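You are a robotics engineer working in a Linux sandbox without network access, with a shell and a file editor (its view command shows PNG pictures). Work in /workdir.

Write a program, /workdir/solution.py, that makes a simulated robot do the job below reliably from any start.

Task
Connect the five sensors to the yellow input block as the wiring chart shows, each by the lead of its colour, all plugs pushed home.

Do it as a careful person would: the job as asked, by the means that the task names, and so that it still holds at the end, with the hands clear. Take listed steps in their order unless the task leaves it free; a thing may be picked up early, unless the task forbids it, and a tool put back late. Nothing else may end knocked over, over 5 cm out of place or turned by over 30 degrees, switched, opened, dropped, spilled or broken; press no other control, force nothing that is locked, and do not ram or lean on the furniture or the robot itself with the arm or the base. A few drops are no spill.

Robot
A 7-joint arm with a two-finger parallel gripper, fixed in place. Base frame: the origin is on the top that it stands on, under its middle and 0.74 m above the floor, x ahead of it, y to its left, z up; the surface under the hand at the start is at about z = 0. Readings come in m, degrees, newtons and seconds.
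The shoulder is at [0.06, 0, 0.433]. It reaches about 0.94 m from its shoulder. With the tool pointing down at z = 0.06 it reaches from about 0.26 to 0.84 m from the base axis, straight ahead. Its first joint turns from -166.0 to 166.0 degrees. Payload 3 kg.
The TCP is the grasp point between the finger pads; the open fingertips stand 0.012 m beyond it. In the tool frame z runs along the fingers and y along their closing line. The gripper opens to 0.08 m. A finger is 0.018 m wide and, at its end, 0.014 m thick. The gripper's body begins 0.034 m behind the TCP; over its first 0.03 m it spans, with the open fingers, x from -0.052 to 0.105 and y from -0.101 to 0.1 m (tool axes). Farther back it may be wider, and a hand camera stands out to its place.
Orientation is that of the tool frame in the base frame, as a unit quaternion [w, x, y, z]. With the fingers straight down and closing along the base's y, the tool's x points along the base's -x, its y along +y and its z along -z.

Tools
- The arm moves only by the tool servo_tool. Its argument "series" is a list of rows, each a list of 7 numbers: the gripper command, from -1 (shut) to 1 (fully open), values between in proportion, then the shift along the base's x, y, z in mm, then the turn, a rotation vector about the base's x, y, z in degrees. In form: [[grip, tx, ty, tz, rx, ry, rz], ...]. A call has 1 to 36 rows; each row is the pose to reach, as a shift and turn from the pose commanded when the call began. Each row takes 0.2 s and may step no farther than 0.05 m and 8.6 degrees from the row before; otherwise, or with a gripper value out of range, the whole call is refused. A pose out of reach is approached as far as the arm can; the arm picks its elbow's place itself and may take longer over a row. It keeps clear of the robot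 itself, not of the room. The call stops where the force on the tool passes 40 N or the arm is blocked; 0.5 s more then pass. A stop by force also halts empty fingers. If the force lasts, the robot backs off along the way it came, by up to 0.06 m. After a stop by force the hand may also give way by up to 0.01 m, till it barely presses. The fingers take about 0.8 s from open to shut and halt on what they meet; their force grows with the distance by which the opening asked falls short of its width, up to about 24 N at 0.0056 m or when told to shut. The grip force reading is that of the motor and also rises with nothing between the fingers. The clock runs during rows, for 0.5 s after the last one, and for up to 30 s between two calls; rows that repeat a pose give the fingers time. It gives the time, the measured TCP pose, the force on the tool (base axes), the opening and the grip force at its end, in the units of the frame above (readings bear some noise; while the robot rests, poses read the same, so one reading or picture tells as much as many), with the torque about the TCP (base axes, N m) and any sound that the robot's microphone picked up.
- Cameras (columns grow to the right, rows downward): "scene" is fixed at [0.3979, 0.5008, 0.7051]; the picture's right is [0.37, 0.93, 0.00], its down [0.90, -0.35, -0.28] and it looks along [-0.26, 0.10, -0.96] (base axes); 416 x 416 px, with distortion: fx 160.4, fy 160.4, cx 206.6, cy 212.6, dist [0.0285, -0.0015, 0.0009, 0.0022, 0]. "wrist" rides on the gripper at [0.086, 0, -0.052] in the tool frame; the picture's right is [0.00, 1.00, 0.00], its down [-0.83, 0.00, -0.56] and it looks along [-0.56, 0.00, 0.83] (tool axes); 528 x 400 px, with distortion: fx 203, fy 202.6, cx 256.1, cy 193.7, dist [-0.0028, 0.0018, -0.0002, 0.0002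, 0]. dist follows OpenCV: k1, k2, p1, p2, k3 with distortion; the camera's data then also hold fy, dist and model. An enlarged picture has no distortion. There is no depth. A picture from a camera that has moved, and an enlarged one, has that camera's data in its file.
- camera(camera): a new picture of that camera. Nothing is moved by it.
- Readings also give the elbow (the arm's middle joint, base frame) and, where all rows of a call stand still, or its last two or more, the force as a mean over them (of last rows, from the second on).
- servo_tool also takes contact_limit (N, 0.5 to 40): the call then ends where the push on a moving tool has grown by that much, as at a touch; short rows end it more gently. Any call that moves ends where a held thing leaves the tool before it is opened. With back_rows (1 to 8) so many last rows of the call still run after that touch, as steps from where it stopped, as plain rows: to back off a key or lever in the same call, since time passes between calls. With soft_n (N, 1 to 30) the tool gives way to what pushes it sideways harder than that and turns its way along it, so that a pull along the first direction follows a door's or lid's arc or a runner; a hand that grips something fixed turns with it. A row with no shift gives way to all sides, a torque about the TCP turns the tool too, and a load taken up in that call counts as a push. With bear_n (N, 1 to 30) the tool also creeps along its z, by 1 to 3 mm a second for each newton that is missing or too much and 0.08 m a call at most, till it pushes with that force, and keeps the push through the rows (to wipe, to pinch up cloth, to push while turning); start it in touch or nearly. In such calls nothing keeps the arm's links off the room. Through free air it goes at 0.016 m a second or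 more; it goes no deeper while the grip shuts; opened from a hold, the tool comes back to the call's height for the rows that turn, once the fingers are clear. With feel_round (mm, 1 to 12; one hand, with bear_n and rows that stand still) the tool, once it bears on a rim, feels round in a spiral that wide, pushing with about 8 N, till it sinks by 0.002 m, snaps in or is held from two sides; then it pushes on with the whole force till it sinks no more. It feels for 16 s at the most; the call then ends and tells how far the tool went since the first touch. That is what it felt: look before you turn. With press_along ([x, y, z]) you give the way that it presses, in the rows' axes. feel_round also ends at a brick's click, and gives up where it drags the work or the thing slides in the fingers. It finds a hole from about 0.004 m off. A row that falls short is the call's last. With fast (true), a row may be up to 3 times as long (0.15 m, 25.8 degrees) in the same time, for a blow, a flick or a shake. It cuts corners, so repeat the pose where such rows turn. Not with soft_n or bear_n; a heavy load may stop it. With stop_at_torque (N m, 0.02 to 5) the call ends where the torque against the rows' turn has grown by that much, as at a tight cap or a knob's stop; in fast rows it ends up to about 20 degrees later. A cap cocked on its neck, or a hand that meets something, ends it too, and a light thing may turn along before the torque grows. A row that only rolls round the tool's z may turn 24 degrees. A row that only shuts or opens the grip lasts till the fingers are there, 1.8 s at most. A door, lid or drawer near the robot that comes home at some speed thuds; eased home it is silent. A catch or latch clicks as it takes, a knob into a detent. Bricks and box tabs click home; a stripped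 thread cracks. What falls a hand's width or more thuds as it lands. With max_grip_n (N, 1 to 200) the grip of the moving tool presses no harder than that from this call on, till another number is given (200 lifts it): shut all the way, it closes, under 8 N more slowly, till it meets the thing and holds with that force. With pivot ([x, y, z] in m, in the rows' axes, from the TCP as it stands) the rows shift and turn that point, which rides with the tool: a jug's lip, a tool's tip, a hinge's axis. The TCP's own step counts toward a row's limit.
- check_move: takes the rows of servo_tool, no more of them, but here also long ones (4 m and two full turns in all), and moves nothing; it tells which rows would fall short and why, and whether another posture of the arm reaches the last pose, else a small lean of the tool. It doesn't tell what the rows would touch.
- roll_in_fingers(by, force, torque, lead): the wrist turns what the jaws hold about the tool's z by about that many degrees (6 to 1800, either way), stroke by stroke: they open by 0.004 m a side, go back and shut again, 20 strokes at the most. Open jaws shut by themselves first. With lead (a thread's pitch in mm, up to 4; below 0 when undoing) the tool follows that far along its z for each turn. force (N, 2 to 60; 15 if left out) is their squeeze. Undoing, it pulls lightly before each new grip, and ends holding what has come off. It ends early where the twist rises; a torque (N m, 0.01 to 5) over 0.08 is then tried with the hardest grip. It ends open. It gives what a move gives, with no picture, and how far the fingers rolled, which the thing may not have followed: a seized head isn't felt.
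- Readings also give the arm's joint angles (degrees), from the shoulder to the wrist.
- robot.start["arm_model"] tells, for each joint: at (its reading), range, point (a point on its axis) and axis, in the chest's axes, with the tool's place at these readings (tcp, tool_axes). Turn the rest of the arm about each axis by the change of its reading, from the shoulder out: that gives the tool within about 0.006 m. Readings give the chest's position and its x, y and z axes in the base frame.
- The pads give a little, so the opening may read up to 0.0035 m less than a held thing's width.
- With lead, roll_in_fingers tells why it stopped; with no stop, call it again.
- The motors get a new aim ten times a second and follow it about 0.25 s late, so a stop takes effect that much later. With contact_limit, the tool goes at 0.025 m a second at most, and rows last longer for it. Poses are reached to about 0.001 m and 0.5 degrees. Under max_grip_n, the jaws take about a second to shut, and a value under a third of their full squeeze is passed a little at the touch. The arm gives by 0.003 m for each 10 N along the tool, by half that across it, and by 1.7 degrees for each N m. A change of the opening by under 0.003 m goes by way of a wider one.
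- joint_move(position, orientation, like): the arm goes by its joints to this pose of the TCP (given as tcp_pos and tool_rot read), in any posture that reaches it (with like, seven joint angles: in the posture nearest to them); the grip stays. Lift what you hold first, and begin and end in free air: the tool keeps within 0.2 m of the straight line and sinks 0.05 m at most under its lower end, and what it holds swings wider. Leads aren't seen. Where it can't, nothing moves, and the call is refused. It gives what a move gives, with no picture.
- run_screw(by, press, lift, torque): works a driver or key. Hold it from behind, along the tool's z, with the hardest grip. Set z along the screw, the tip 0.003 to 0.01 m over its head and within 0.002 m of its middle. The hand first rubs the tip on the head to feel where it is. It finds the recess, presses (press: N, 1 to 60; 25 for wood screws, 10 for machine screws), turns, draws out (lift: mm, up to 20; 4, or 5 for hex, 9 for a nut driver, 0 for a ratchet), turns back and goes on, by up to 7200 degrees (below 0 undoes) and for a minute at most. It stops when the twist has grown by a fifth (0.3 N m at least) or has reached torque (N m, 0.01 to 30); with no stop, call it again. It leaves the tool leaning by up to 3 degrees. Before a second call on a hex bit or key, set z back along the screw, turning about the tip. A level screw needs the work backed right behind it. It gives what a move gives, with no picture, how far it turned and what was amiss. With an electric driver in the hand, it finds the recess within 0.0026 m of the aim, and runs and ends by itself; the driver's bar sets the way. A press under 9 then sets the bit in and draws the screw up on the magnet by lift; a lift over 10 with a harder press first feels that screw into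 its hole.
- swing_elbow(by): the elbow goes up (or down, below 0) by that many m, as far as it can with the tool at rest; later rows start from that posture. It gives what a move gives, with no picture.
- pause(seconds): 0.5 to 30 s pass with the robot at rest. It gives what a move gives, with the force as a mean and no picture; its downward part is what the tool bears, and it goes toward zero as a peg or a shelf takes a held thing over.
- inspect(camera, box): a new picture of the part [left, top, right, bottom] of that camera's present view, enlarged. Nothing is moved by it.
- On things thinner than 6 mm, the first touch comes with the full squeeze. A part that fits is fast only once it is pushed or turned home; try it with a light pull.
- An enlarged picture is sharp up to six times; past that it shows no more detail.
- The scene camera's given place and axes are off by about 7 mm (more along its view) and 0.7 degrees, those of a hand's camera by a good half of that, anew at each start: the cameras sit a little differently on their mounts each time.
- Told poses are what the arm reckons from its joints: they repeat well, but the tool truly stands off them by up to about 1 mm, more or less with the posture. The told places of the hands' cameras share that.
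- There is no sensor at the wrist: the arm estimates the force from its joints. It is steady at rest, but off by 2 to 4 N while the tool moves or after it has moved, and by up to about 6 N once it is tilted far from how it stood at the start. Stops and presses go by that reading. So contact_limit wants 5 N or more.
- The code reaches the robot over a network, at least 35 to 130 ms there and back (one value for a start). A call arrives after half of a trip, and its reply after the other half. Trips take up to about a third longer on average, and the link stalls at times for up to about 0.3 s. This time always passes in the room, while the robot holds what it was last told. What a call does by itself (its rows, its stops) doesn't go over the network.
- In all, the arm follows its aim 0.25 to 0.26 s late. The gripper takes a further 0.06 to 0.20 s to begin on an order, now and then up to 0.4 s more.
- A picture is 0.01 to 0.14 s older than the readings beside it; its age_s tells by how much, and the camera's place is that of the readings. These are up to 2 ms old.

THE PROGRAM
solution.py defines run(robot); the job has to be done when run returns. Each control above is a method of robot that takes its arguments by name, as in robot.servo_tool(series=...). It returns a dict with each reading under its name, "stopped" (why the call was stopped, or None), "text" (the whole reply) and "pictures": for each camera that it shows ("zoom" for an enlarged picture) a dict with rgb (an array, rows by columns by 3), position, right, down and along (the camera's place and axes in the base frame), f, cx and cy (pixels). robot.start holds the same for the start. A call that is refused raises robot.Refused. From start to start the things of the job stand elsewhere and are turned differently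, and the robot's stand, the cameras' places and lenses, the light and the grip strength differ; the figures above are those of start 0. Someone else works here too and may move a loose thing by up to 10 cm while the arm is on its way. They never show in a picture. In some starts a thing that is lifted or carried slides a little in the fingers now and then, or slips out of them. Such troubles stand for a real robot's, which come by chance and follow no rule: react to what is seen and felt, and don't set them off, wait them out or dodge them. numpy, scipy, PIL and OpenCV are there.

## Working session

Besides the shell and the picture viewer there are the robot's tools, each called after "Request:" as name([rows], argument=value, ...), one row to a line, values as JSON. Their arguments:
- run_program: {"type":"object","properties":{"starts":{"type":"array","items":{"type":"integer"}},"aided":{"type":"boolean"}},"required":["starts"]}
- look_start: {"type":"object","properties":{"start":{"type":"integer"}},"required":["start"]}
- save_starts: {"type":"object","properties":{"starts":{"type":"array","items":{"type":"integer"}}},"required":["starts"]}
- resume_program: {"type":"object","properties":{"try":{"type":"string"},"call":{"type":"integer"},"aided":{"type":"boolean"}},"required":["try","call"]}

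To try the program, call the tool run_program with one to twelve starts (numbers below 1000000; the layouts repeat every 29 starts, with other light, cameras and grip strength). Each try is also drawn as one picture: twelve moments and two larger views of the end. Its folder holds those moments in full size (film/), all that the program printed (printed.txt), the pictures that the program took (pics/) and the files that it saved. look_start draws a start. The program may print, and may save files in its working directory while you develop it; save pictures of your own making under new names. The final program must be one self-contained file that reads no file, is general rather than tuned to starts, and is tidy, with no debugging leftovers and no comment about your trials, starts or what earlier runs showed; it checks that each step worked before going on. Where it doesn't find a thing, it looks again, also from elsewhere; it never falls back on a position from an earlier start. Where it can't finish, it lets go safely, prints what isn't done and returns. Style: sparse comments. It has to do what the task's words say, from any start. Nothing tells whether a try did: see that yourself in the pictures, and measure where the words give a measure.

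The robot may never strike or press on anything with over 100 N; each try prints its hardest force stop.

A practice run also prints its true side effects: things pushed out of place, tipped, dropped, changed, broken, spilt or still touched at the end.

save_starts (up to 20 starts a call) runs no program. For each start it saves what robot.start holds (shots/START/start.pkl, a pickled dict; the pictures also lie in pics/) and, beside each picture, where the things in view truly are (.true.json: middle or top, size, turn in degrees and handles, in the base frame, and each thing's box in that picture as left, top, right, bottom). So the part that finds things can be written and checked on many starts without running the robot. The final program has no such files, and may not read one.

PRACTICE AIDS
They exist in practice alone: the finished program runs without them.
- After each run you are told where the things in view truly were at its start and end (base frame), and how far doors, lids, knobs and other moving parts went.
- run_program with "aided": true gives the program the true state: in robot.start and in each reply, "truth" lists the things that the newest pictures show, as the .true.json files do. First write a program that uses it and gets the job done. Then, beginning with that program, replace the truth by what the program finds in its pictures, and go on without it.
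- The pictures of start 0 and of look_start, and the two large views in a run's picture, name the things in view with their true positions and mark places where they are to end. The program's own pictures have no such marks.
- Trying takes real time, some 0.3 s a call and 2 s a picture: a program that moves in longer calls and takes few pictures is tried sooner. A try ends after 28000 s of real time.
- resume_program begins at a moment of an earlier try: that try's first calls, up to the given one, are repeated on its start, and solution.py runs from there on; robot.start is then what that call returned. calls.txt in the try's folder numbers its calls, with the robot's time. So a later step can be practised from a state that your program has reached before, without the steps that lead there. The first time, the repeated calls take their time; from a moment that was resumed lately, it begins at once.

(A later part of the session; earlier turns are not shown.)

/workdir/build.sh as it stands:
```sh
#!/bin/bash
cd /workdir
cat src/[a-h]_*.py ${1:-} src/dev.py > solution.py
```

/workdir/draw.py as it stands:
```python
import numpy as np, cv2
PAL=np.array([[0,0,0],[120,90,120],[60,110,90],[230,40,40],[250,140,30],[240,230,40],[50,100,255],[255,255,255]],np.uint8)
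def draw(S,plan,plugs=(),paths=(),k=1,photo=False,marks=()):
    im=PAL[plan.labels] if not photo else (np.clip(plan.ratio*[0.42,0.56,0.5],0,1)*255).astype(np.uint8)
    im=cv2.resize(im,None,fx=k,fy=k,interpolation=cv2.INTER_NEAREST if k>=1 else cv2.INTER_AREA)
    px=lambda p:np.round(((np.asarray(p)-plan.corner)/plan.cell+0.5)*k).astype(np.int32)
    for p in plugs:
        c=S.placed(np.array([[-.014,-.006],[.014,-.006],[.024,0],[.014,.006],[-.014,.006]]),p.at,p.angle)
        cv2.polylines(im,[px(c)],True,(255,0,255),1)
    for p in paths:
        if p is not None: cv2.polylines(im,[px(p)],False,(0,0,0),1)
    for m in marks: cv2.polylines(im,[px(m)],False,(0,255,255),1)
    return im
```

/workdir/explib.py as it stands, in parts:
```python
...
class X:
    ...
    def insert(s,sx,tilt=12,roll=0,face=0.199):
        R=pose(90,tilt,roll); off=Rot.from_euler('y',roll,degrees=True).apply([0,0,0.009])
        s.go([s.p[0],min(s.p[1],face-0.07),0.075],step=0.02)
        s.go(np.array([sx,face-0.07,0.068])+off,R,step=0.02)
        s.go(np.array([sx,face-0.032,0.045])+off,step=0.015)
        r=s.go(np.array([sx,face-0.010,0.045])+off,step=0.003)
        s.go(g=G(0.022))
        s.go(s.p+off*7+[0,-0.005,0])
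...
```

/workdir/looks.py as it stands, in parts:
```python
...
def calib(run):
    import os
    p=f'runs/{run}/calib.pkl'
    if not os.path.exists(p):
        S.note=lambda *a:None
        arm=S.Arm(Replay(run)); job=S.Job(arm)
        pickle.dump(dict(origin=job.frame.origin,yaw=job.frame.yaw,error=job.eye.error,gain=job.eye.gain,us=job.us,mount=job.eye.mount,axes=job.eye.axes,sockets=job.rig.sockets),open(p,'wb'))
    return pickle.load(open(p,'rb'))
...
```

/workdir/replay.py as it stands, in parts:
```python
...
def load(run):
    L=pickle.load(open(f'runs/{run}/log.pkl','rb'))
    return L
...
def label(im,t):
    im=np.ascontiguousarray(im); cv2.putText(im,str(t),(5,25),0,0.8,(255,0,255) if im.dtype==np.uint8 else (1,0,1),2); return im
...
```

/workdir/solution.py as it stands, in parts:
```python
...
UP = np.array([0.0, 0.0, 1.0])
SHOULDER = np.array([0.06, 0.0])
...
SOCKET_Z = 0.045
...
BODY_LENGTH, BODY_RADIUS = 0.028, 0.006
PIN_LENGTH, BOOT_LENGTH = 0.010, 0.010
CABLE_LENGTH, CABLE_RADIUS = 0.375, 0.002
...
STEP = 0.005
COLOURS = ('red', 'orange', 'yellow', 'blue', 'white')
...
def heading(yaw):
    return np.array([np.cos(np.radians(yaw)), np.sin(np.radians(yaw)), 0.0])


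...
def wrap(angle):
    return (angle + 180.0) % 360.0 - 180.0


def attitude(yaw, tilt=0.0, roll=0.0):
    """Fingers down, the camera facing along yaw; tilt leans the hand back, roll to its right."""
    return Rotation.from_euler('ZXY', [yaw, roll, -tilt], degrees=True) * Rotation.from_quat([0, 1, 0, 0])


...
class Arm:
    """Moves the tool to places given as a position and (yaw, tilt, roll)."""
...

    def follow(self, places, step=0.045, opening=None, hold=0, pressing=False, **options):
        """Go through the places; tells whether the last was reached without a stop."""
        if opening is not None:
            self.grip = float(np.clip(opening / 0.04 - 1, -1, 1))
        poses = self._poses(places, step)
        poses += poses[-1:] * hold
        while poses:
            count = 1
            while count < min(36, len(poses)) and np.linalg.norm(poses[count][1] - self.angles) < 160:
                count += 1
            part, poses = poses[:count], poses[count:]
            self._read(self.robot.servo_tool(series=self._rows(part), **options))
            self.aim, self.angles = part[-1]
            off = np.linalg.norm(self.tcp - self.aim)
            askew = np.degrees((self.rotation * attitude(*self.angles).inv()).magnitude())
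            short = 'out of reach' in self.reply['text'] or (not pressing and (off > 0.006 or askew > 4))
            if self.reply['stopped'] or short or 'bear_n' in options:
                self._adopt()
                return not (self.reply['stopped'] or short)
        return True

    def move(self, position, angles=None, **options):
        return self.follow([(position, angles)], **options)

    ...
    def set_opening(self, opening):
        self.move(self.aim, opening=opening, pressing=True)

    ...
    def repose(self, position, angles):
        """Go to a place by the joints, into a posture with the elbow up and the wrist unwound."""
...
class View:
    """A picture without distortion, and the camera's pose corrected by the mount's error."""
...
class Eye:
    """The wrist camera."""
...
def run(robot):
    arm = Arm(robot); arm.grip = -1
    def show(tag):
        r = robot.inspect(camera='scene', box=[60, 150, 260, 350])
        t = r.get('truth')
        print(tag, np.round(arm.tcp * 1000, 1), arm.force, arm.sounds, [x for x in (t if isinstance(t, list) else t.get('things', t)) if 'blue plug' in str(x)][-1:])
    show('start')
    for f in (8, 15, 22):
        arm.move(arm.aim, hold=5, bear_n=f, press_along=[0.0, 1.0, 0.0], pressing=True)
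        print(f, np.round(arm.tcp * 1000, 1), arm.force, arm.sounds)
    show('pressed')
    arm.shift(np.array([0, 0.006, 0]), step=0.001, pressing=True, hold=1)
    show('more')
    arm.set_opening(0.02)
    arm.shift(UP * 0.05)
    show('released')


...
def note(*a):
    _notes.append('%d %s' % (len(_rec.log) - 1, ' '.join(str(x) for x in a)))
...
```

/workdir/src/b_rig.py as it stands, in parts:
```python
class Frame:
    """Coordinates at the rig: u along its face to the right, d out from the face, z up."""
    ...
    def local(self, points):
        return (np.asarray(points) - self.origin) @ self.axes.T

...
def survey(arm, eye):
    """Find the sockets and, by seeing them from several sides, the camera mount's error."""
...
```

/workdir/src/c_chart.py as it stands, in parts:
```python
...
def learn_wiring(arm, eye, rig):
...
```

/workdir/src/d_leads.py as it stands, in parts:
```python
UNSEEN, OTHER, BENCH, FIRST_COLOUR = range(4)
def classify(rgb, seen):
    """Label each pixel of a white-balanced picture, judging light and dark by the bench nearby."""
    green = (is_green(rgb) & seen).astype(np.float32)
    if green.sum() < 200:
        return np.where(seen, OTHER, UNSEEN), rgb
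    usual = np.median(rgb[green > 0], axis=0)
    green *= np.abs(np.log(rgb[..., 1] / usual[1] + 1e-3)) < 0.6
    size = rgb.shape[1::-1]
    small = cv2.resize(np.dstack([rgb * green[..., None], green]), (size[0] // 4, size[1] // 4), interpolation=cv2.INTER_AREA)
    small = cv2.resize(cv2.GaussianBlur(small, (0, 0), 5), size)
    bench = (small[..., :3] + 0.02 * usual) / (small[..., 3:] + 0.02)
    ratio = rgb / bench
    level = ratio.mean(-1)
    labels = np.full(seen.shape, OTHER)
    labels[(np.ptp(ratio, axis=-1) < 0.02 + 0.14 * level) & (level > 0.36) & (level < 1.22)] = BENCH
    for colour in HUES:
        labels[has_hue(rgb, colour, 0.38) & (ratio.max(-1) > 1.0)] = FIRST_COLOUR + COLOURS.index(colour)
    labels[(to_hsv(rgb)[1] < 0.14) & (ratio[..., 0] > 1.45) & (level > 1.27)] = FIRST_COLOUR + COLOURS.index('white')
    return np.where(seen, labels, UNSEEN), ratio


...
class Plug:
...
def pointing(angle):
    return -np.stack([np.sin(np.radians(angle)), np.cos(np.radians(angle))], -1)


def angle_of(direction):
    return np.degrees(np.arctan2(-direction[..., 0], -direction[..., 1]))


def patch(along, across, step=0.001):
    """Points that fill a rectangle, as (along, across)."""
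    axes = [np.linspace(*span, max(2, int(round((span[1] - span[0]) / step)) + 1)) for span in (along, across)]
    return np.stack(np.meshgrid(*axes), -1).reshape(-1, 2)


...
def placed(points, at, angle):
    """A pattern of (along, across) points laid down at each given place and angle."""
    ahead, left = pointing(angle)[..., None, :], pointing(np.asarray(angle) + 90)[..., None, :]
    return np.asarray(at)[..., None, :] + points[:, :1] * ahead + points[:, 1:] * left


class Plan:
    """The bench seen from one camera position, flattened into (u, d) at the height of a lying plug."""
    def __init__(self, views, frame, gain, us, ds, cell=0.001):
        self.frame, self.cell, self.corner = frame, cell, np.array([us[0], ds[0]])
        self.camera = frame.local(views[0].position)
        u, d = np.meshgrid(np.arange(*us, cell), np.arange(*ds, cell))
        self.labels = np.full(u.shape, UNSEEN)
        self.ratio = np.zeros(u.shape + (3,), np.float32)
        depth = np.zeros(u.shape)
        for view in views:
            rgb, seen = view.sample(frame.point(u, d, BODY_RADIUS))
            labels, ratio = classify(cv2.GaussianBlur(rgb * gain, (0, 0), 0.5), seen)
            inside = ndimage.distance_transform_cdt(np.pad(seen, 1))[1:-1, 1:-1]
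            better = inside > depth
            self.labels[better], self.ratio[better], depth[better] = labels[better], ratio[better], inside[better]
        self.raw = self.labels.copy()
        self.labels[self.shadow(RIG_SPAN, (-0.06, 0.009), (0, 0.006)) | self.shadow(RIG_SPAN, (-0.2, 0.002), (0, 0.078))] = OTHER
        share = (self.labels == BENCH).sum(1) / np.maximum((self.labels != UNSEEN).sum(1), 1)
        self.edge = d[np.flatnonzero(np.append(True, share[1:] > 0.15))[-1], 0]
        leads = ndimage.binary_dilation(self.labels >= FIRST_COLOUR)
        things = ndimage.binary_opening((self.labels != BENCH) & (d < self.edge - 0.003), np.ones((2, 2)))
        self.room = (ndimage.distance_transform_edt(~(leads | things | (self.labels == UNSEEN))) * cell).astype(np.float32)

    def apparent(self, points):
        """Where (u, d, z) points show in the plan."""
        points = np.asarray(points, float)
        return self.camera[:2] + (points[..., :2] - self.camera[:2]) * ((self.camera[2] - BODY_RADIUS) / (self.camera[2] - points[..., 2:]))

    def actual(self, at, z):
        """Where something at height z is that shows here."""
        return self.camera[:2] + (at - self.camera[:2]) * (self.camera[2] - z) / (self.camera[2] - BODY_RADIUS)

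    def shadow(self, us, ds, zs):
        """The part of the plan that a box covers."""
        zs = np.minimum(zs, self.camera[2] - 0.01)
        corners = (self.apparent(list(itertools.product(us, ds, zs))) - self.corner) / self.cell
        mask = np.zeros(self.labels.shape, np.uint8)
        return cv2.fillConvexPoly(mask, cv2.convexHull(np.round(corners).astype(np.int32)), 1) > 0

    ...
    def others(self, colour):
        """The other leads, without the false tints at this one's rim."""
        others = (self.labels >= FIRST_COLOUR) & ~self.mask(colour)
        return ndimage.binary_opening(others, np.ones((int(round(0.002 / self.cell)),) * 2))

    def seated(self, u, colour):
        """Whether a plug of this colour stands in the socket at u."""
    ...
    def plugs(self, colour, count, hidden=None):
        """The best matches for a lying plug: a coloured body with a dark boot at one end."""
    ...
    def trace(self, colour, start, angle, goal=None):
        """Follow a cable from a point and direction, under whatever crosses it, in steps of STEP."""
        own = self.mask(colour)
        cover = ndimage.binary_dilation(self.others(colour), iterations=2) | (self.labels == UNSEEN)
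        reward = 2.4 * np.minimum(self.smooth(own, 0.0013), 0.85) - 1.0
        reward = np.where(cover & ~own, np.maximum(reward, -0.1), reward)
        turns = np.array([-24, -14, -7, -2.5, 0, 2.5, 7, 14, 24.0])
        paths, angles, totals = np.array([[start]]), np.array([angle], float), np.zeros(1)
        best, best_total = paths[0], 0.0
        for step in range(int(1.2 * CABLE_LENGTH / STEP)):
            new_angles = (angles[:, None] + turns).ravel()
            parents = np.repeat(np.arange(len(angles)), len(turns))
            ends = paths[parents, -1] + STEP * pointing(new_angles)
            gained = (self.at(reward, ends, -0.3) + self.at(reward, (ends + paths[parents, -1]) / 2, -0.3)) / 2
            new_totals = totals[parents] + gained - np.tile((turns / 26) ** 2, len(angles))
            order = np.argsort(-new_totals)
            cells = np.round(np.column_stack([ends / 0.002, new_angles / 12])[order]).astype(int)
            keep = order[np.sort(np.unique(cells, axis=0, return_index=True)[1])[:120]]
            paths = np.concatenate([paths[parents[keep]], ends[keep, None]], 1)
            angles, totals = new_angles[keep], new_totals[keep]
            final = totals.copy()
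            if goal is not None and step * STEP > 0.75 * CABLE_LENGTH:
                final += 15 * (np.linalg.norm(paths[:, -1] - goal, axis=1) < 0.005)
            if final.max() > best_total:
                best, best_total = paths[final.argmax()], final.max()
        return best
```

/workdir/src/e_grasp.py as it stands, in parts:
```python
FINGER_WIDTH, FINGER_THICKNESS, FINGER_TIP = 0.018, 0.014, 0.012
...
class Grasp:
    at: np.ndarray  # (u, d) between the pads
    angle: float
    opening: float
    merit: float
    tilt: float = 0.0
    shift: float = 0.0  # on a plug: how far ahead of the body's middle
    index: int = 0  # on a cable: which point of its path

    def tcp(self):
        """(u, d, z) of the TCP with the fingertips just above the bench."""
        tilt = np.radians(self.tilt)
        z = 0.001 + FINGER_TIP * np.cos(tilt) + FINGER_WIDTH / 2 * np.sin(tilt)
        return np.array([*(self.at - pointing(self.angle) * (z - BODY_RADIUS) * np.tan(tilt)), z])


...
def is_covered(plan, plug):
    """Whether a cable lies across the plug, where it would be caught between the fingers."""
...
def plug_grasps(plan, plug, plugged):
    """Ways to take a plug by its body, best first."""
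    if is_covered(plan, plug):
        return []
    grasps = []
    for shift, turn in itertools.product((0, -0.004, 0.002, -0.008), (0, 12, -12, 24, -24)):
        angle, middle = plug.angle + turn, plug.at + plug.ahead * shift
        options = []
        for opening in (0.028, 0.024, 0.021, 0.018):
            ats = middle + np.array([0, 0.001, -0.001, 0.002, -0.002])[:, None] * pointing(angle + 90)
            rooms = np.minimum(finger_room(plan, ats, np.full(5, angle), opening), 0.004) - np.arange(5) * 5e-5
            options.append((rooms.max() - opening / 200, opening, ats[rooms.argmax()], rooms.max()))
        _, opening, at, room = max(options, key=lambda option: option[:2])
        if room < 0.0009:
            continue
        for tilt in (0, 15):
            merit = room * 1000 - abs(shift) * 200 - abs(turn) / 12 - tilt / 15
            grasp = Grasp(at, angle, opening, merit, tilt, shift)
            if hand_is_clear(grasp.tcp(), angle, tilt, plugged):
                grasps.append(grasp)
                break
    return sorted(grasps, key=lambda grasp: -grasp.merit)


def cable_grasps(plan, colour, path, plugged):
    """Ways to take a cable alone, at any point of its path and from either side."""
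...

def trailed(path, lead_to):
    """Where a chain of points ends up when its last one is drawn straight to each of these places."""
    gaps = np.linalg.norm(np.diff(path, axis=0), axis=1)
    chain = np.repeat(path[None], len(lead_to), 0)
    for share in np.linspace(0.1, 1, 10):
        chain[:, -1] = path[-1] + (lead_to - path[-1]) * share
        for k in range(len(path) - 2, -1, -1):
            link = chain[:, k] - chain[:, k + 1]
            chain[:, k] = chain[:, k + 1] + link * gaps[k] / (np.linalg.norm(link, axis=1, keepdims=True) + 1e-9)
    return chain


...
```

View /workdir/tmp/a.png

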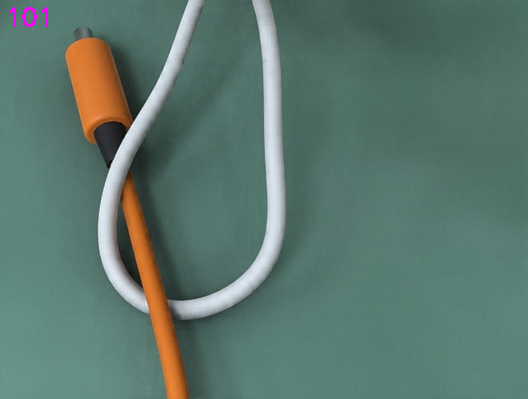

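```bash
cd /workdir && python3 - <<'EOF'
from replay import *
for run in ('015_start5','015_start9','015_start16','015_start2'):
    L=load(run)
    J=[(i,np.round(e[2]['joint angles']).astype(int).tolist()) for i,e in enumerate(L[:-4]) if e[0]=='servo_tool' and [x[0] for x in L[i+1:i+5]]==['inspect']*4]
    print(run,J[0],J[len(J)//2],J[-3],J[-1])
L=load('015_start5')
for j in L[0][2]['arm_model']['joints'] if 'joints' in L[0][2]['arm_model'] else L[0][2]['arm_model']: print(j)
EOF
```

```text
015_start5 (20, [24, -8, -6, 148, -26, 50, -54]) (160, [23, -8, -6, 148, -26, 50, -54]) (259, [-94, 20, 112, 146, -45, 60, -40]) (291, [-76, 55, 101, 142, -68, 87, -24])
015_start9 (20, [-10, -1, 26, 139, -25, 50, -57]) (142, [-28, -1, 44, 139, -25, 50, -57]) (279, [2, -1, 13, 139, -25, 51, -56]) (311, [4, -1, 12, 139, -25, 50, -57])
015_start16 (20, [64, 2, -4, 136, -25, 50, -58]) (173, [34, 2, 25, 136, -27, 51, -57]) (242, [34, 2, 26, 135, -27, 51, -57]) (252, [34, 2, 26, 135, -27, 51, -57])
015_start2 (22, [37, 2, 23, 136, -26, 51, -57]) (176, [29, 2, 30, 136, -26, 50, -57]) (273, [44, 2, 15, 136, -26, 50, -58]) (283, [44, 2, 15, 136, -26, 50, -58])
at
range
point
axis
slides
tcp
tool_axes
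```

```bash
cd /workdir && mkdir -p old && cp -r src old/src1 && python3 - <<'EOF'
p='src/e_grasp.py'; s=open(p).read()
s=s[:s.index('def trailed')]
s+='''def trailed(start, held, to):
    """Where a thing on a link to the point held ends up when that is drawn to each of these places."""
    length, at = np.linalg.norm(start - held), np.tile(start, (len(to), 1))
    for share in np.linspace(0.1, 1, 10):
        point = held + (to - held) * share
        at = point + (at - point) * length / (np.linalg.norm(at - point, axis=1, keepdims=True) + 1e-9)
    return at


def crossings(flags):
    return ndimage.label(flags)[1]


'''
s=s.replace("itertools.product((0, -0.004, 0.002, -0.008), (0, 12, -12, 24, -24))","itertools.product((-0.003, 0.001, -0.007), (0, 10, -10, 20, -20))")
s=s.replace("merit = room * 1000 - abs(shift) * 200 - abs(turn) / 12 - tilt / 15","merit = room * 1000 - abs(shift + 0.003) * 200 - abs(turn) / 10 - tilt / 15")
s=s.replace("""    index: int = 0  # on a cable: which point of its path
""","""    index: int = 0  # on a cable: which point of its path
    gap: float = 0.001  # of the fingertips over the bench
""")
s=s.replace("z = 0.001 + FINGER_TIP * np.cos(tilt)","z = self.gap + FINGER_TIP * np.cos(tilt)")
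s=s.replace("grasp = Grasp(at, angle, opening, merit, tilt, shift)","grasp = Grasp(at, angle, opening, merit, tilt, shift, gap=0.001 if tilt else 0.002)")
open(p,'w').write(s)

p='src/d_leads.py'; s=open(p).read()
s=s.replace('''        self.room = (ndimage.distance_transform_edt(~(leads | things | (self.labels == UNSEEN))) * cell).astype(np.float32)
''','''        self.taken = leads | things | (self.labels == UNSEEN)
        self.room = self.distances(self.taken)

    def distances(self, mask):
        return (ndimage.distance_transform_edt(~mask) * self.cell).astype(np.float32)

    def stroke(self, points, width):
        """The part of the plan that a line of this width covers."""
        line = np.round((np.asarray(points) - self.corner) / self.cell).astype(np.int32)
        return cv2.polylines(np.zeros(self.labels.shape, np.uint8), [line], False, 1, int(width / self.cell)) > 0

    def overhead(self, colours):
        """What the cables of these colours may hang over, whatever their height."""
        shown = np.argwhere(np.isin(self.labels, [FIRST_COLOUR + COLOURS.index(colour) for colour in colours]))
        mask = np.zeros(self.labels.shape, bool)
        for z in (0.006, 0.016, 0.026, 0.036):
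            cells = np.round((self.actual(shown[:, ::-1] * self.cell + self.corner, z) - self.corner) / self.cell).astype(int)
            mask[cells[:, 1], cells[:, 0]] = True
        return ndimage.binary_closing(mask, iterations=2)
''')
s+='''    def trace_anywhere(self, colour):
        """Follow a cable both ways from its part that is farthest from the rig."""
        own = ndimage.binary_opening(self.mask(colour), np.ones((2, 2)))
        parts, count = ndimage.label(own)
        sizes = ndimage.sum(own, parts, range(1, count + 1))
        if not count or sizes.max() < 60:
            return None
        points = np.argwhere(parts == sizes.argmax() + 1)[:, ::-1] * self.cell + self.corner
        near = points[np.linalg.norm(points - points[points[:, 1].argmax()], axis=1) < 0.008]
        angle = angle_of(np.linalg.svd(near - near.mean(0), full_matrices=False)[2][0])
        return np.vstack([self.trace(colour, near.mean(0), angle)[:0:-1], self.trace(colour, near.mean(0), angle + 180)])


'''
s=s.replace("        return best\n\n\n    def trace_anywhere","        return best\n\n    def trace_anywhere")
open(p,'w').write(s)
EOF
cat > src/f_job.py <<'EOF'
HANGING_Z = 0.47  # of the TCP, for a lead held by one plug to hang clear of the bench
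HANGING_LENGTH = 0.41
HANGING_BACK = 0.035


@dataclass
class Lead:
    colour: str
    sockets: tuple  # the sensor's and the input's
    seated: list
    loose: list = field(default_factory=list)
    path: np.ndarray = None

    @property
    def open(self):
        return [socket for socket in self.sockets if socket not in self.seated]


class Job:
    def __init__(self, arm):
        self.arm, self.eye = arm, Eye(arm)
        self.rig = survey(arm, self.eye)
        self.frame = self.rig.frame
        self.wiring = learn_wiring(arm, self.eye, self.rig)
        self.us = self.frame.local(self.rig.sockets)[:, 0]
        self.leads, self.plan, self.plugged = {}, None, []
        self.setbacks = dict.fromkeys(COLOURS, 0)
        self.random = np.random.default_rng(0)

    def place(self, u, d, z, angle=0.0, tilt=0.0, roll=0.0):
        return self.frame.point(u, d, z), (self.frame.yaw + angle, tilt, roll)

    def rise(self, z):
        """The place straight above the tool, at least this high."""
        return np.array([*self.arm.aim[:2], max(z, self.arm.aim[2])]), None

    def look(self):
        """Find all leads from above."""
        frame, arm = self.frame, self.arm
        above = self.eye.tool_place(frame.point(0, 0.18, 0.385), (frame.yaw, -20, 0))
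        joints = arm.reply['joint angles']
        if abs(joints[2]) > 55 or abs(joints[4]) > 100:
            arm.follow([self.rise(0.13), self.place(0, 0.25, 0.4, 0, -20)])
            note('repose', joints, arm.repose(*self.place(0, 0.25, 0.4, 0, -20)), arm.reply['joint angles'])
        arm.follow([self.rise(0.13), above], opening=0.03, hold=1)
        views = [self.eye.look(frame.box(us, ds, (0,)))
                 for us in ((-0.40, 0.02), (-0.02, 0.40)) for ds in ((-0.09, 0.19), (0.15, 0.42))]
        plan = self.plan = Plan(views, frame, self.eye.gain, (-0.44, 0.46), (-0.12, 0.44))
        self.leads = {colour: Lead(colour, sockets, [k for k in sockets if plan.seated(self.us[k], colour)])
                      for colour, sockets in self.wiring.items()}
        self.plugged = [self.us[k] for lead in self.leads.values() for k in lead.seated]
        for lead in self.unfinished():
            hidden = np.zeros(plan.labels.shape, bool)
            for k in lead.seated:
                hidden |= plan.shadow(self.us[k] + np.array([-0.008, 0.008]), (0, 0.032), (0.038, 0.052))
            lead.loose = plan.plugs(lead.colour, len(lead.open), hidden)
            ends = [plug.tail for plug in lead.loose] + [plan.apparent((self.us[k], 0.038, SOCKET_Z)) for k in lead.seated]
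            for number, plug in enumerate(lead.loose):
                plug.path = plan.trace(lead.colour, plug.tail, plug.angle + 180, ends[1 - number] if len(ends) > 1 else None)
            if lead.loose:
                lead.path = lead.loose[0].path
            else:
                lead.path = plan.trace(lead.colour, ends[0], 180)[::-1] if ends else plan.trace_anywhere(lead.colour)
        self.loops = plan.overhead([lead.colour for lead in self.leads.values() if not lead.open])
        plan.taken |= self.loops
        plan.room = plan.distances(plan.taken)
        note('look', [(l.colour[0], l.seated, [(*np.round(p.at * 1000).astype(int).tolist(), round(p.angle)) for p in l.loose]) for l in self.leads.values() if l.open])

    def unfinished(self):
        return [lead for lead in self.leads.values() if lead.open]

    def room_without(self, lead, length=None):
        """Distances to everything but this lead, or but its first plug and so much of its cable."""
        plan = self.plan
        gone = plan.stroke(lead.path if length is None else lead.path[:int(length / STEP) + 1], 0.011)
        for plug in lead.loose if length is None else lead.loose[:1]:
            gone |= plan.stroke([plug.at + plug.ahead * 0.02, plug.tail], 0.021)
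        return plan.distances(plan.taken & ~gone | plan.others(lead.colour))

    def comfort(self, ats, angles):
        """Zero where a lying plug can well be taken; below zero near the rig, the edge and the arm's limits."""
        offsets = self.frame.point(ats[:, 0], ats[:, 1], 0)[:, :2]
        radius = np.linalg.norm(offsets, axis=1)
        azimuth = np.degrees(np.arctan2(offsets[:, 1], offsets[:, 0] - SHOULDER[0]))
        twist = np.abs(wrap(self.frame.yaw + angles - azimuth - 45))
        nearest = 0.065 + 0.09 * np.abs(np.sin(np.radians(angles))) + 0.05 * (np.abs(wrap(angles)) > 120)
        outside = (np.maximum(nearest - ats[:, 1], 0) + 2 * np.maximum(ats[:, 1] - self.plan.edge + 0.075, 0)
                   + np.maximum(0.32 - radius, 0) + np.maximum(radius - 0.76, 0))
        return -250 * outside - np.maximum(twist - 125, 0) / 6

    def landing(self, lead):
        """The socket to begin a lead with, the spot on which to set its other plug down, and that spot's merit."""
        room = self.room_without(lead)
        ats = patch((-0.3, 0.36), (0.12, 0.26), 0.005)
        options = []
        for socket in lead.sockets:
            offsets = ats - (self.us[socket], BODY_LENGTH + BOOT_LENGTH)
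            reach = np.linalg.norm(offsets, axis=1)
            merit = np.minimum(self.plan.at(room, ats), 0.06) * 120 - np.abs(reach - 0.35) * 12 - 100 * (reach > 0.365)
            merit += self.comfort(ats, angle_of(offsets)) - np.abs(ats[:, 1] - 0.19) * 12
            best = merit.argmax()
            options.append((merit[best], socket, ats[best] + offsets[best] / reach[best] * (BODY_LENGTH / 2 + PIN_LENGTH)))
        return max(options, key=lambda option: option[0])

    def approach(self, grasp):
        u, d, z = grasp.tcp()
        return [self.place(u, d, 0.075, grasp.angle), self.place(u, d, z + 0.012, grasp.angle, grasp.tilt),
                self.place(u, d, z, grasp.angle, grasp.tilt)]

    def reachable(self, grasps, then=lambda grasp: []):
        """The first of these grasps that the arm can reach, and go on from."""
        failed = []
        for grasp in grasps:
            if len(failed) == 10:
                break
            if any(np.linalg.norm(grasp.at - f.at) < 0.02 and abs(wrap(grasp.angle - f.angle)) < 10 for f in failed):
                continue
            if self.arm.reaches(self.approach(grasp) + then(grasp)):
                return grasp
            failed.append(grasp)
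        return None

    def hover(self, grasp):
        """Go over a grasp and see the spot from close by."""
        position, angles = self.approach(grasp)[0]
        if not self.arm.follow([(position + UP * 0.05, angles), (position, angles)], opening=grasp.opening, hold=1):
            return None
        u, d = grasp.at
        view = self.eye.look(self.frame.point(*placed(patch((-0.05, 0.035), (-0.055, 0.055), 0.1), grasp.at, grasp.angle).T, 0))
        return Plan([view], self.frame, self.eye.gain, (u - 0.07, u + 0.07), (d - 0.07, d + 0.07), 0.0005)

    def close_on(self, grasp, widths):
        """Lower the fingers and shut them; tells whether they hold something of such a width."""
        arm = self.arm
        _, near, (down, angles) = self.approach(grasp)
        if arm.move(*near, opening=grasp.opening, step=0.02):
            resting, miss = arm.force[2], np.clip(arm.aim - arm.tcp, -0.002, 0.002) * (1, 1, 0)
            arm.follow([(down + miss + UP * height, angles) for height in (0.007, 0.004, 0.002, 0.001, 0)],
                       contact_limit=7, pressing=True)
            note('down', round((arm.tcp[2] - down[2]) * 1000, 1), 'F', round(arm.force[2] - resting, 1))
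            if arm.tcp[2] - down[2] < 0.0013 and arm.force[2] - resting < 6:
                arm.set_opening(0)
                note('closed', arm.opening)
                if widths[0] < arm.opening < widths[1]:
                    return True
        note('not grasped', arm.opening, round((arm.tcp[2] - down[2]) * 1000, 1))
        self.let_go(grasp.opening)
        return False

    def let_go(self, opening):
        """Open, rise a little, and open wide so that nothing stays between the fingers."""
        arm = self.arm
        arm.set_opening(opening)
        arm.follow([self.rise(arm.aim[2] + 0.022)], step=0.011)
        arm.set_opening(0.045)

    def drag(self, lead, grasp, to):
        """Take a cable and carry that point of it elsewhere."""
        note('drag', lead.colour, 'index', grasp.index, np.round(grasp.at * 1000), round(grasp.angle), 'to', np.round(to * 1000))
        close = self.hover(grasp)
        if close is None:
            return False
        between = placed(patch((-0.009, 0.009), (-grasp.opening / 2, grasp.opening / 2)), grasp.at, grasp.angle)
        own = close.at(close.mask(lead.colour), between)
        if own.sum() < 30 or close.at(close.others(lead.colour), between).sum() > 3:
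            note('cable not there', own.sum())
            return False
        left = pointing(grasp.angle + 90)
        grasp.at = grasp.at + left * ((own @ between / own.sum() - grasp.at) @ left)
        if not self.close_on(grasp, (0.0008, 0.0048)):
            return False
        done = self.arm.follow(self.drag_way(grasp, to), step=0.015)
        self.let_go(0.03)
        return done

    def drag_way(self, grasp, to):
        z = grasp.tcp()[2]
        lift = 0.035 if grasp.index * STEP < 0.06 else 0.013
        return [self.place(*grasp.at, z + lift, grasp.angle), self.place(*to, z + lift, grasp.angle),
                self.place(*to, z + 0.013, grasp.angle)]

    def drags(self, lead, path, plugs):
        """Ways to bring the plug at the start of a path into the open by its cable: (merit, grasp, where to)."""
        plan = self.plan
        near, whole = self.room_without(Lead(lead.colour, (), [], plugs, path), 0.13), self.room_without(lead)
        zone = patch((-0.022, 0.026), (-0.026, 0.026), 0.004)
        over = plan.at(plan.others(lead.colour), path) > 0.5
        pinned = over.any() or (bool(plugs) and is_covered(plan, plugs[0]))
        ends = [(plug.at, plug.angle) for plug in plugs]
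        for end in (path[:4], path[:-5:-1])[len(ends):2 - len(lead.seated)]:
            angle = angle_of(end[0] - end[-1])
            ends.append((end[0] + pointing(angle) * 0.024, angle))
        options = []
        for grasp in cable_grasps(plan, lead.colour, path, self.plugged):
            length = grasp.index * STEP
            if length > 0.2 or grasp.index % 2:
                continue
            along = angle_of(grasp.at - ends[0][0])
            carried = length < 0.06 and not over[:grasp.index].any()
            distances, sides = np.array(list(itertools.product(
                np.arange(0.03, 0.2, 0.015), np.arange(-180, 180, 20) if carried else np.arange(-60, 61, 15)))).T
            tos = grasp.at + distances[:, None] * pointing(along + sides)
            both = len(ends) == 2 and length > 0.09
            merits, risk = [], 0
            for at, angle in ends if both else ends[:1]:
                ats = at + tos - grasp.at if carried else trailed(at, grasp.at, tos)
                angles = angle + wrap(angle_of(ats - tos) - angle_of(at - grasp.at))
                rooms = plan.at(whole if both else near, placed(zone, ats, angles))
                merits.append(np.minimum(rooms.min(-1), 0.016) * 500 + np.minimum(rooms, 0.01).mean(-1) * 600
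                              + self.comfort(ats, angles) - 8 * self.fenced(ats))
                risk += 500 * np.maximum(ats[:, 1] - plan.edge + 0.06, 0)
            merit = 0.75 * np.max(merits, 0) + 0.25 * np.min(merits, 0) - risk
            merit -= distances * (15 + (0 if carried else 30) * np.abs(np.sin(np.radians(sides)))) + 40 * (tos[:, 1] < 0.1)
            if both:
                merit -= 8 * (np.linalg.norm(ends[0][0] - ends[1][0]) < 0.028) + abs(length - CABLE_LENGTH / 2) * 30
            else:
                merit -= length * 30 + 1 + 2 * (pinned and not lead.seated)
                anchors = [(self.us[socket], 0.05) for socket in lead.seated]
                for anchor in anchors:
                    slack = max(CABLE_LENGTH - length - 0.05, np.linalg.norm(grasp.at - anchor))
                    merit -= 100 * (np.linalg.norm(tos - anchor, axis=1) > slack)
            merit += grasp.merit + self.random.normal(0, 0.4 * self.setbacks[lead.colour], len(merit))
            options.append((merit.max(), grasp, tos[merit.argmax()]))
        return options

    def fenced(self, ats):
        """Which places have a plugged-in cable between them and the bench's edge."""
        beyond = np.flip(np.logical_or.accumulate(np.flip(self.loops, 0), 0), 0)
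        return self.plan.at(beyond, ats) > 0.5

    def draw_out(self, lead):
        """Move a lead whose plugs cannot be taken; tells whether the arm set out."""
        if lead.loose:
            ways = [(plug.path, [plug] + [p for p in lead.loose if p is not plug]) for plug in lead.loose]
        else:
            ways = [(lead.path, [])] + [(lead.path[::-1], [])] * (not lead.seated)
        options = sorted((option for path, plugs in ways if len(path) > 5 for option in self.drags(lead, path, plugs)),
                         key=lambda option: -option[0])
        targets = {id(grasp): to for merit, grasp, to in options if merit > -30}
        grasp = self.reachable([grasp for _, grasp, _ in options if id(grasp) in targets],
                               lambda grasp: self.drag_way(grasp, targets[id(grasp)]))
        if grasp is not None:
            note('merit', [round(o[0], 1) for o in options if o[1] is grasp])
            self.drag(lead, grasp, targets[id(grasp)])
        return grasp is not None

    def pick(self, plug, grasp):
        """Take a plug; gives its middle in the tool's frame and the grasp, or None."""
        arm = self.arm
        note('pick', plug.colour, np.round(plug.at * 1000), round(plug.angle), grasp)
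        close = self.hover(grasp)
        if close is None:
            return None
        seen = [p for p in close.plugs(plug.colour, 2)
                if np.linalg.norm(p.at - plug.at) < 0.009 and abs(wrap(p.angle - plug.angle)) < 15]
        if not seen:
            note('plug not there')
            return None
        left = pointing(plug.angle + 90)
        note('close', np.round((seen[0].at - plug.at) @ np.array([plug.ahead, left]).T * 1000, 1), round(seen[0].angle - plug.angle, 1), round(seen[0].score, 2))
        plug = Plug(plug.colour, plug.at + left * ((seen[0].at - plug.at) @ left), seen[0].angle)
        grasps = [g for g in plug_grasps(close, plug, self.plugged) if abs(wrap(g.angle - grasp.angle)) < 8]
        if not grasps:
            note('no room from close')
            return None
        grasp = grasps[0]
        if not self.close_on(grasp, (0.0092, 0.0122)):
            return None
        middle = self.frame.point(*(grasp.at - pointing(grasp.angle) * grasp.shift), BODY_RADIUS)
        return arm.rotation.inv().apply(middle - arm.tcp) * (1, 0, 1), grasp

    def before(self, socket, held, gap, tilt, roll, up=0.0):
        """The place at which the held plug's body is this far from home."""
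        angles = (self.frame.yaw, tilt, roll)
        middle = self.rig.sockets[socket] + self.frame.axes[1] * (BODY_LENGTH / 2 + gap) + UP * up
        return middle - attitude(*angles).apply(held), angles

    def hang(self, plug, grasp, socket, spot):
        """Lift a lead off the bench by its plug and set the other plug down; gives the way on, or None."""
        def over(at, z, angle=0.0):
            return self.place(*(at + pointing(angle) * HANGING_BACK), z, angle, grasp.tilt)

        middle = plug.path.mean(0)
        middle[1] = np.clip(middle[1], 0.2, self.plan.edge - 0.06)
        start = grasp.tcp()[:2]
        way = [self.place(*start, 0.04, grasp.angle, grasp.tilt), over(middle, 0.2, grasp.angle), over(middle, HANGING_Z, grasp.angle / 2)]
        note('hang', np.round(middle * 1000), 'spot', np.round(spot * 1000))
        if not (self.arm.follow(way, step=0.025) and self.arm.move(*over(spot, HANGING_Z), step=0.016, hold=2)):
            return None
        self.arm.robot.inspect(camera='scene', box=[110, 60, 350, 300])
        toward = np.array([self.us[socket], 0.075]) - spot
        reach = np.linalg.norm(toward)
        arc = [over(spot + toward * np.sin(share * np.pi / 2), 0.075 + (HANGING_LENGTH - 0.075) * np.cos(share * np.pi / 2))
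               for share in np.linspace(0, 0.92, 9)]
        return arc

    def connect(self, lead, plug, grasp, socket, spot):
        """Carry a plug to its socket and push it home."""
        arm = self.arm
        taken = self.pick(plug, grasp)
        if taken is None:
            return False
        held, grasp = taken
        if lead.seated:
            start, target = grasp.tcp()[:2], np.array([self.us[socket], 0.05])
            way = [self.place(*start, 0.04, grasp.angle, grasp.tilt),
                   self.place(*(start + (target - start) * 0.25), 0.11, grasp.angle * 0.8, grasp.tilt),
                   self.before(socket, held, 0.04, grasp.tilt, 0, 0.06)]
        else:
            way = self.hang(plug, grasp, socket, spot)
        if way is not None:
            for roll in (0, 12, -12, 22, -22):
                last = [self.before(socket, held, 0.018, grasp.tilt, roll, up) for up in (0.03, 0)]
                if arm.reaches(way[:-1] + [(way[-1][0], last[0][1])] + last + [self.before(socket, held, -0.008, grasp.tilt, roll)]):
                    break
            note('carry to', socket, 'roll', roll)
            way[-1] = way[-1][0], last[0][1]
            if arm.follow(way + last, step=0.025, hold=1) and arm.opening > 0.009 and self.push_home(socket, held, grasp.tilt, roll):
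                self.let_go(0.02)
                return True
        note('failed', arm.reply['stopped'], arm.opening)
        if arm.opening > 0.002:
            self.put_back(grasp)
        return False

    def push_home(self, socket, held, tilt, roll):
        arm = self.arm
        home, angles = self.before(socket, held, 0, tilt, roll)
        inward = heading(self.frame.yaw)
        press = {'press_along': [float(c) for c in inward], 'pressing': True}
        ready = self.before(socket, held, 0.018, tilt, roll)[0]
        miss = np.clip(ready - arm.tcp, -0.003, 0.003)
        self.eye.look(arm.tcp + self.frame.box((-0.02, 0.02), (-0.03, 0.04), (-0.007,)) - self.frame.origin)
        arm.sounds.clear()
        arm.move(home + miss, angles, step=0.005, contact_limit=14, pressing=True)
        note('pushed', arm.sounds, np.round((arm.tcp - home) @ self.frame.axes.T * 1000, 1), arm.force, arm.opening)
        if (home - arm.tcp) @ inward > 0.006 and arm.opening > 0.009:
            arm.move(arm.aim, hold=3, bear_n=15, feel_round=5, **press)
            note('felt', arm.sounds, np.round((arm.tcp - home) @ self.frame.axes.T * 1000, 1), arm.force)
        if (home - arm.tcp) @ inward < 0.007 and arm.opening > 0.009:
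            arm.move(arm.aim, hold=5, bear_n=24, **press)
            note('bore', arm.sounds, np.round((arm.tcp - home) @ self.frame.axes.T * 1000, 1), arm.force)
            arm.move(arm.aim, hold=3, bear_n=3, **press)
            note('eased', arm.sounds, np.round((arm.tcp - home) @ self.frame.axes.T * 1000, 1), arm.force)
        if any('snap' in sound for sound in arm.sounds):
            return True
        arm.move(ready, angles, step=0.006)
        return False

    def put_back(self, grasp):
        u, d, z = grasp.tcp()
        self.arm.follow([self.rise(0.10), self.place(u, d, 0.10, grasp.angle, grasp.tilt),
                         self.place(u, d, z + 0.012, grasp.angle, grasp.tilt)], step=0.025)
        self.let_go(0.03)

    def sag(self, lead):
        """How far out a lead's loop will reach once it is plugged in."""
        return np.sqrt(CABLE_LENGTH ** 2 - np.ptp(self.us[list(lead.sockets)]) ** 2) / 2

    def choices(self):
        """What can be done now, best first: (merit, lead, plug and grasps or None, socket, spot)."""
        plan, found = self.plan, []
        leads = [lead for lead in self.unfinished() if lead.path is not None]
        for lead in leads:
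            merit, socket, spot = (25.0, lead.open[0], None) if lead.seated else self.landing(lead)
            covers = plan.at(plan.others(lead.colour), lead.path) > 0.5
            merit -= 2 * self.setbacks[lead.colour] + 70 * self.sag(lead) + 1.5 * crossings(covers)
            found.append((merit - 3, lead, None, None, None, None))
            for plug in lead.loose:
                grasps = plug_grasps(plan, plug, self.plugged)
                if not lead.seated and (self.fenced(np.vstack([plug.at, plug.path[:40]])).any()):
                    continue
                if grasps:
                    found.append((merit + 0.3 * grasps[0].merit, lead, plug, grasps, socket, spot))
        return sorted(found, key=lambda choice: -choice[0])

    def step(self):
        """Do the best thing that can be done; tells whether there was any."""
        choices = self.choices()
        note('choices', [(round(c[0], 1), c[1].colour[0], c[2] is not None) for c in choices[:6]])
        for _, lead, plug, grasps, socket, spot in choices:
            if plug is None:
                if self.draw_out(lead):
                    self.setbacks[lead.colour] += 0.5
                    return True
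                continue
            grasp = self.reachable(grasps)
            if grasp is not None:
                self.setbacks[lead.colour] += not self.connect(lead, plug, grasp, socket, spot)
                return True
        return False

    def work(self):
        for _ in range(40):
            self.look()
            if not self.unfinished() or sum(self.setbacks.values()) > 12 or not self.step():
                return
        self.look()


def run(robot):
    arm = Arm(robot)
    job = Job(arm)
    job.work()
    print('open', [(l.colour, l.open) for l in job.unfinished()], 'setbacks', list(job.setbacks.values()))


EOF
./build.sh && cat > tmp/dry2.py <<'EOF'
import sys,time; sys.path.insert(0,'.')
import solution as S, numpy as np, pickle
from looks import *
S.note=lambda *a:print('   ',*a)
class FakeArm:
    reply={'joint angles':[0]*7}; aim=np.zeros(3)
    def follow(s,*a,**k): return True
    def reaches(s,p): return True
class FakeEye:
    def __init__(s,views,gain): s.views=list(views); s.gain=gain
    def tool_place(s,*a): return None
    def look(s,*a): return s.views.pop(0)
def job_of(views,frame,gain,us):
    j=S.Job.__new__(S.Job); j.arm=FakeArm(); j.eye=FakeEye(views,gain); j.frame=frame; j.us=us
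    j.wiring={'red':(0,6),'orange':(4,8),'yellow':(1,7),'blue':(2,9),'white':(3,5)}
    j.setbacks=dict.fromkeys(S.COLOURS,0); j.random=np.random.default_rng(0)
    j.connect=lambda lead,plug,grasp,socket,spot:print('    CONNECT',lead.colour,np.round(plug.at*1000),socket,None if spot is None else np.round(spot*1000))
    j.drag=lambda lead,grasp,to:print('    DRAG',lead.colour,grasp.index,np.round(grasp.at*1000),np.round(to*1000))
    return j
def job_at(run,i):
    L=load(run); c=calib(run)
    return job_of([view(run,L,k,c) for k in range(i-3,i+1)],S.Frame(c['origin'],c['yaw']),c['gain'],c['us'])
if __name__=='__main__':
  if len(sys.argv)>1:
    for i in sys.argv[2:]:
        j=job_at(sys.argv[1],int(i)); j.look(); j.step()
  else:
    D=pickle.load(open('tmp/tops.pkl','rb'))
    for run,o in D.items():
        print(run); t=time.time()
        j=job_of([S.View(p,np.array(p['position']),o['error']) for p in o['pics']],S.Frame(o['origin'],o['yaw']),o['gain'],np.r_[-0.22+0.045*np.arange(5),0.04+0.035*np.arange(5)])
        S.note=lambda *a:None
        j.look(); S.note=lambda *a:print('   ',*a); j.step(); print('   ',round(time.time()-t,1))
EOF
python3 tmp/dry2.py 2>&1 | sed 's/np.float64//g;s/np.float32//g' | cut -c1-200
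```

```text
013_start5
Traceback (most recent call last):
  File "/workdir/tmp/dry2.py", line 33, in <module>
    j.look(); S.note=lambda *a:print('   ',*a); j.step(); print('   ',round(time.time()-t,1))
    ~~~~~~^^
  File "/workdir/solution.py", line 925, in look
    views = [self.eye.look(frame.box(us, ds, (0,)))
             ~~~~~~~~~~~~~^^^^^^^^^^^^^^^^^^^^^^^^^
  File "/workdir/tmp/dry2.py", line 12, in look
    def look(s,*a): return s.views.pop(0)
                           ~~~~~~~~~~~^^^
IndexError: pop from empty list
```

```bash
cd /workdir && sed -i 's/def look(s,\*a): return s.views.pop(0)/def look(s,*a): s.views.append(s.views.pop(0)); return s.views[-1]/' tmp/dry2.py && python3 -c "
import pickle
D=pickle.load(open('tmp/tops.pkl','rb')); print([len(o['pics']) for o in D.values()])" && python3 tmp/dry2.py 2>&1 | sed 's/np.float64//g;s/np.float32//g' | cut -c1-200
```

```text
[2, 2, 2, 2, 2, 2, 2, 2, 2, 2]
013_start5
    choices [((0.7), 'b', True), ((0.2), 'b', True), ((0.1), 'r', True), ((0.1), 'r', True), ((-1.5), 'y', True), ((-1.5), 'y', True)]
    CONNECT blue [240.  80.] 2 [207. 200.]
    2.5
013_start21
    choices [((1.0), 'b', True), ((1.0), 'b', True), ((-0.0), 'r', True), ((-0.0), 'r', True), ((-3.2), 'b', False), ((-4.2), 'r', False)]
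    CONNECT blue [203. 116.] 2 [207. 200.]
    2.4
014_start2
    choices [((1.0), 'b', True), ((1.0), 'b', True), ((0.2), 'r', True), ((0.2), 'r', True), ((-2.5), 'y', True), ((-2.5), 'y', True)]
    CONNECT blue [147. 108.] 2 [207. 200.]
    2.4
014_start9
    choices [((1.0), 'b', True), ((0.1), 'b', True), ((-2.1), 'r', True), ((-2.5), 'y', True), ((-2.5), 'y', True), ((-2.7), 'r', True)]
    CONNECT blue [180.  95.] 2 [207. 200.]
    2.4
014_start12
    choices [((1.0), 'b', True), ((0.5), 'b', True), ((-1.5), 'y', True), ((-1.5), 'y', True), ((-2.3), 'r', True), ((-2.6), 'r', True)]
    CONNECT blue [175.  69.] 2 [207. 200.]
    2.5
014_start16
    choices [((1.0), 'b', True), ((1.0), 'b', True), ((-0.7), 'y', True), ((-1.9), 'r', True), ((-1.9), 'r', True), ((-3.2), 'b', False)]
    CONNECT blue [183.  82.] 2 [207. 200.]
    2.4
014_start18
    choices [((1.0), 'b', True), ((1.0), 'b', True), ((0.3), 'r', True), ((0.3), 'r', True), ((-3.2), 'b', False), ((-3.9), 'r', False)]
    CONNECT blue [177.  87.] 2 [207. 200.]
    2.4
014_start19
    choices [((1.0), 'b', True), ((0.8), 'b', True), ((-1.5), 'r', True), ((-3.2), 'b', False), ((-4.0), 'w', True), ((-4.0), 'w', True)]
    CONNECT blue [196.  83.] 2 [207. 200.]
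    2.3
014_start23
    choices [((0.3), 'r', True), ((0.3), 'r', True), ((-1.3), 'y', True), ((-1.3), 'y', True), ((-3.2), 'b', False), ((-3.5), 'o', True)]
    CONNECT red [106. 114.] 0 [117. 200.]
    2.2
014_start25
    choices [((-0.2), 'b', True), ((-1.6), 'r', True), ((-2.0), 'y', True), ((-2.0), 'y', True), ((-2.1), 'r', True), ((-3.2), 'b', False)]
    CONNECT blue [210.  68.] 2 [207. 200.]
    2.3
```

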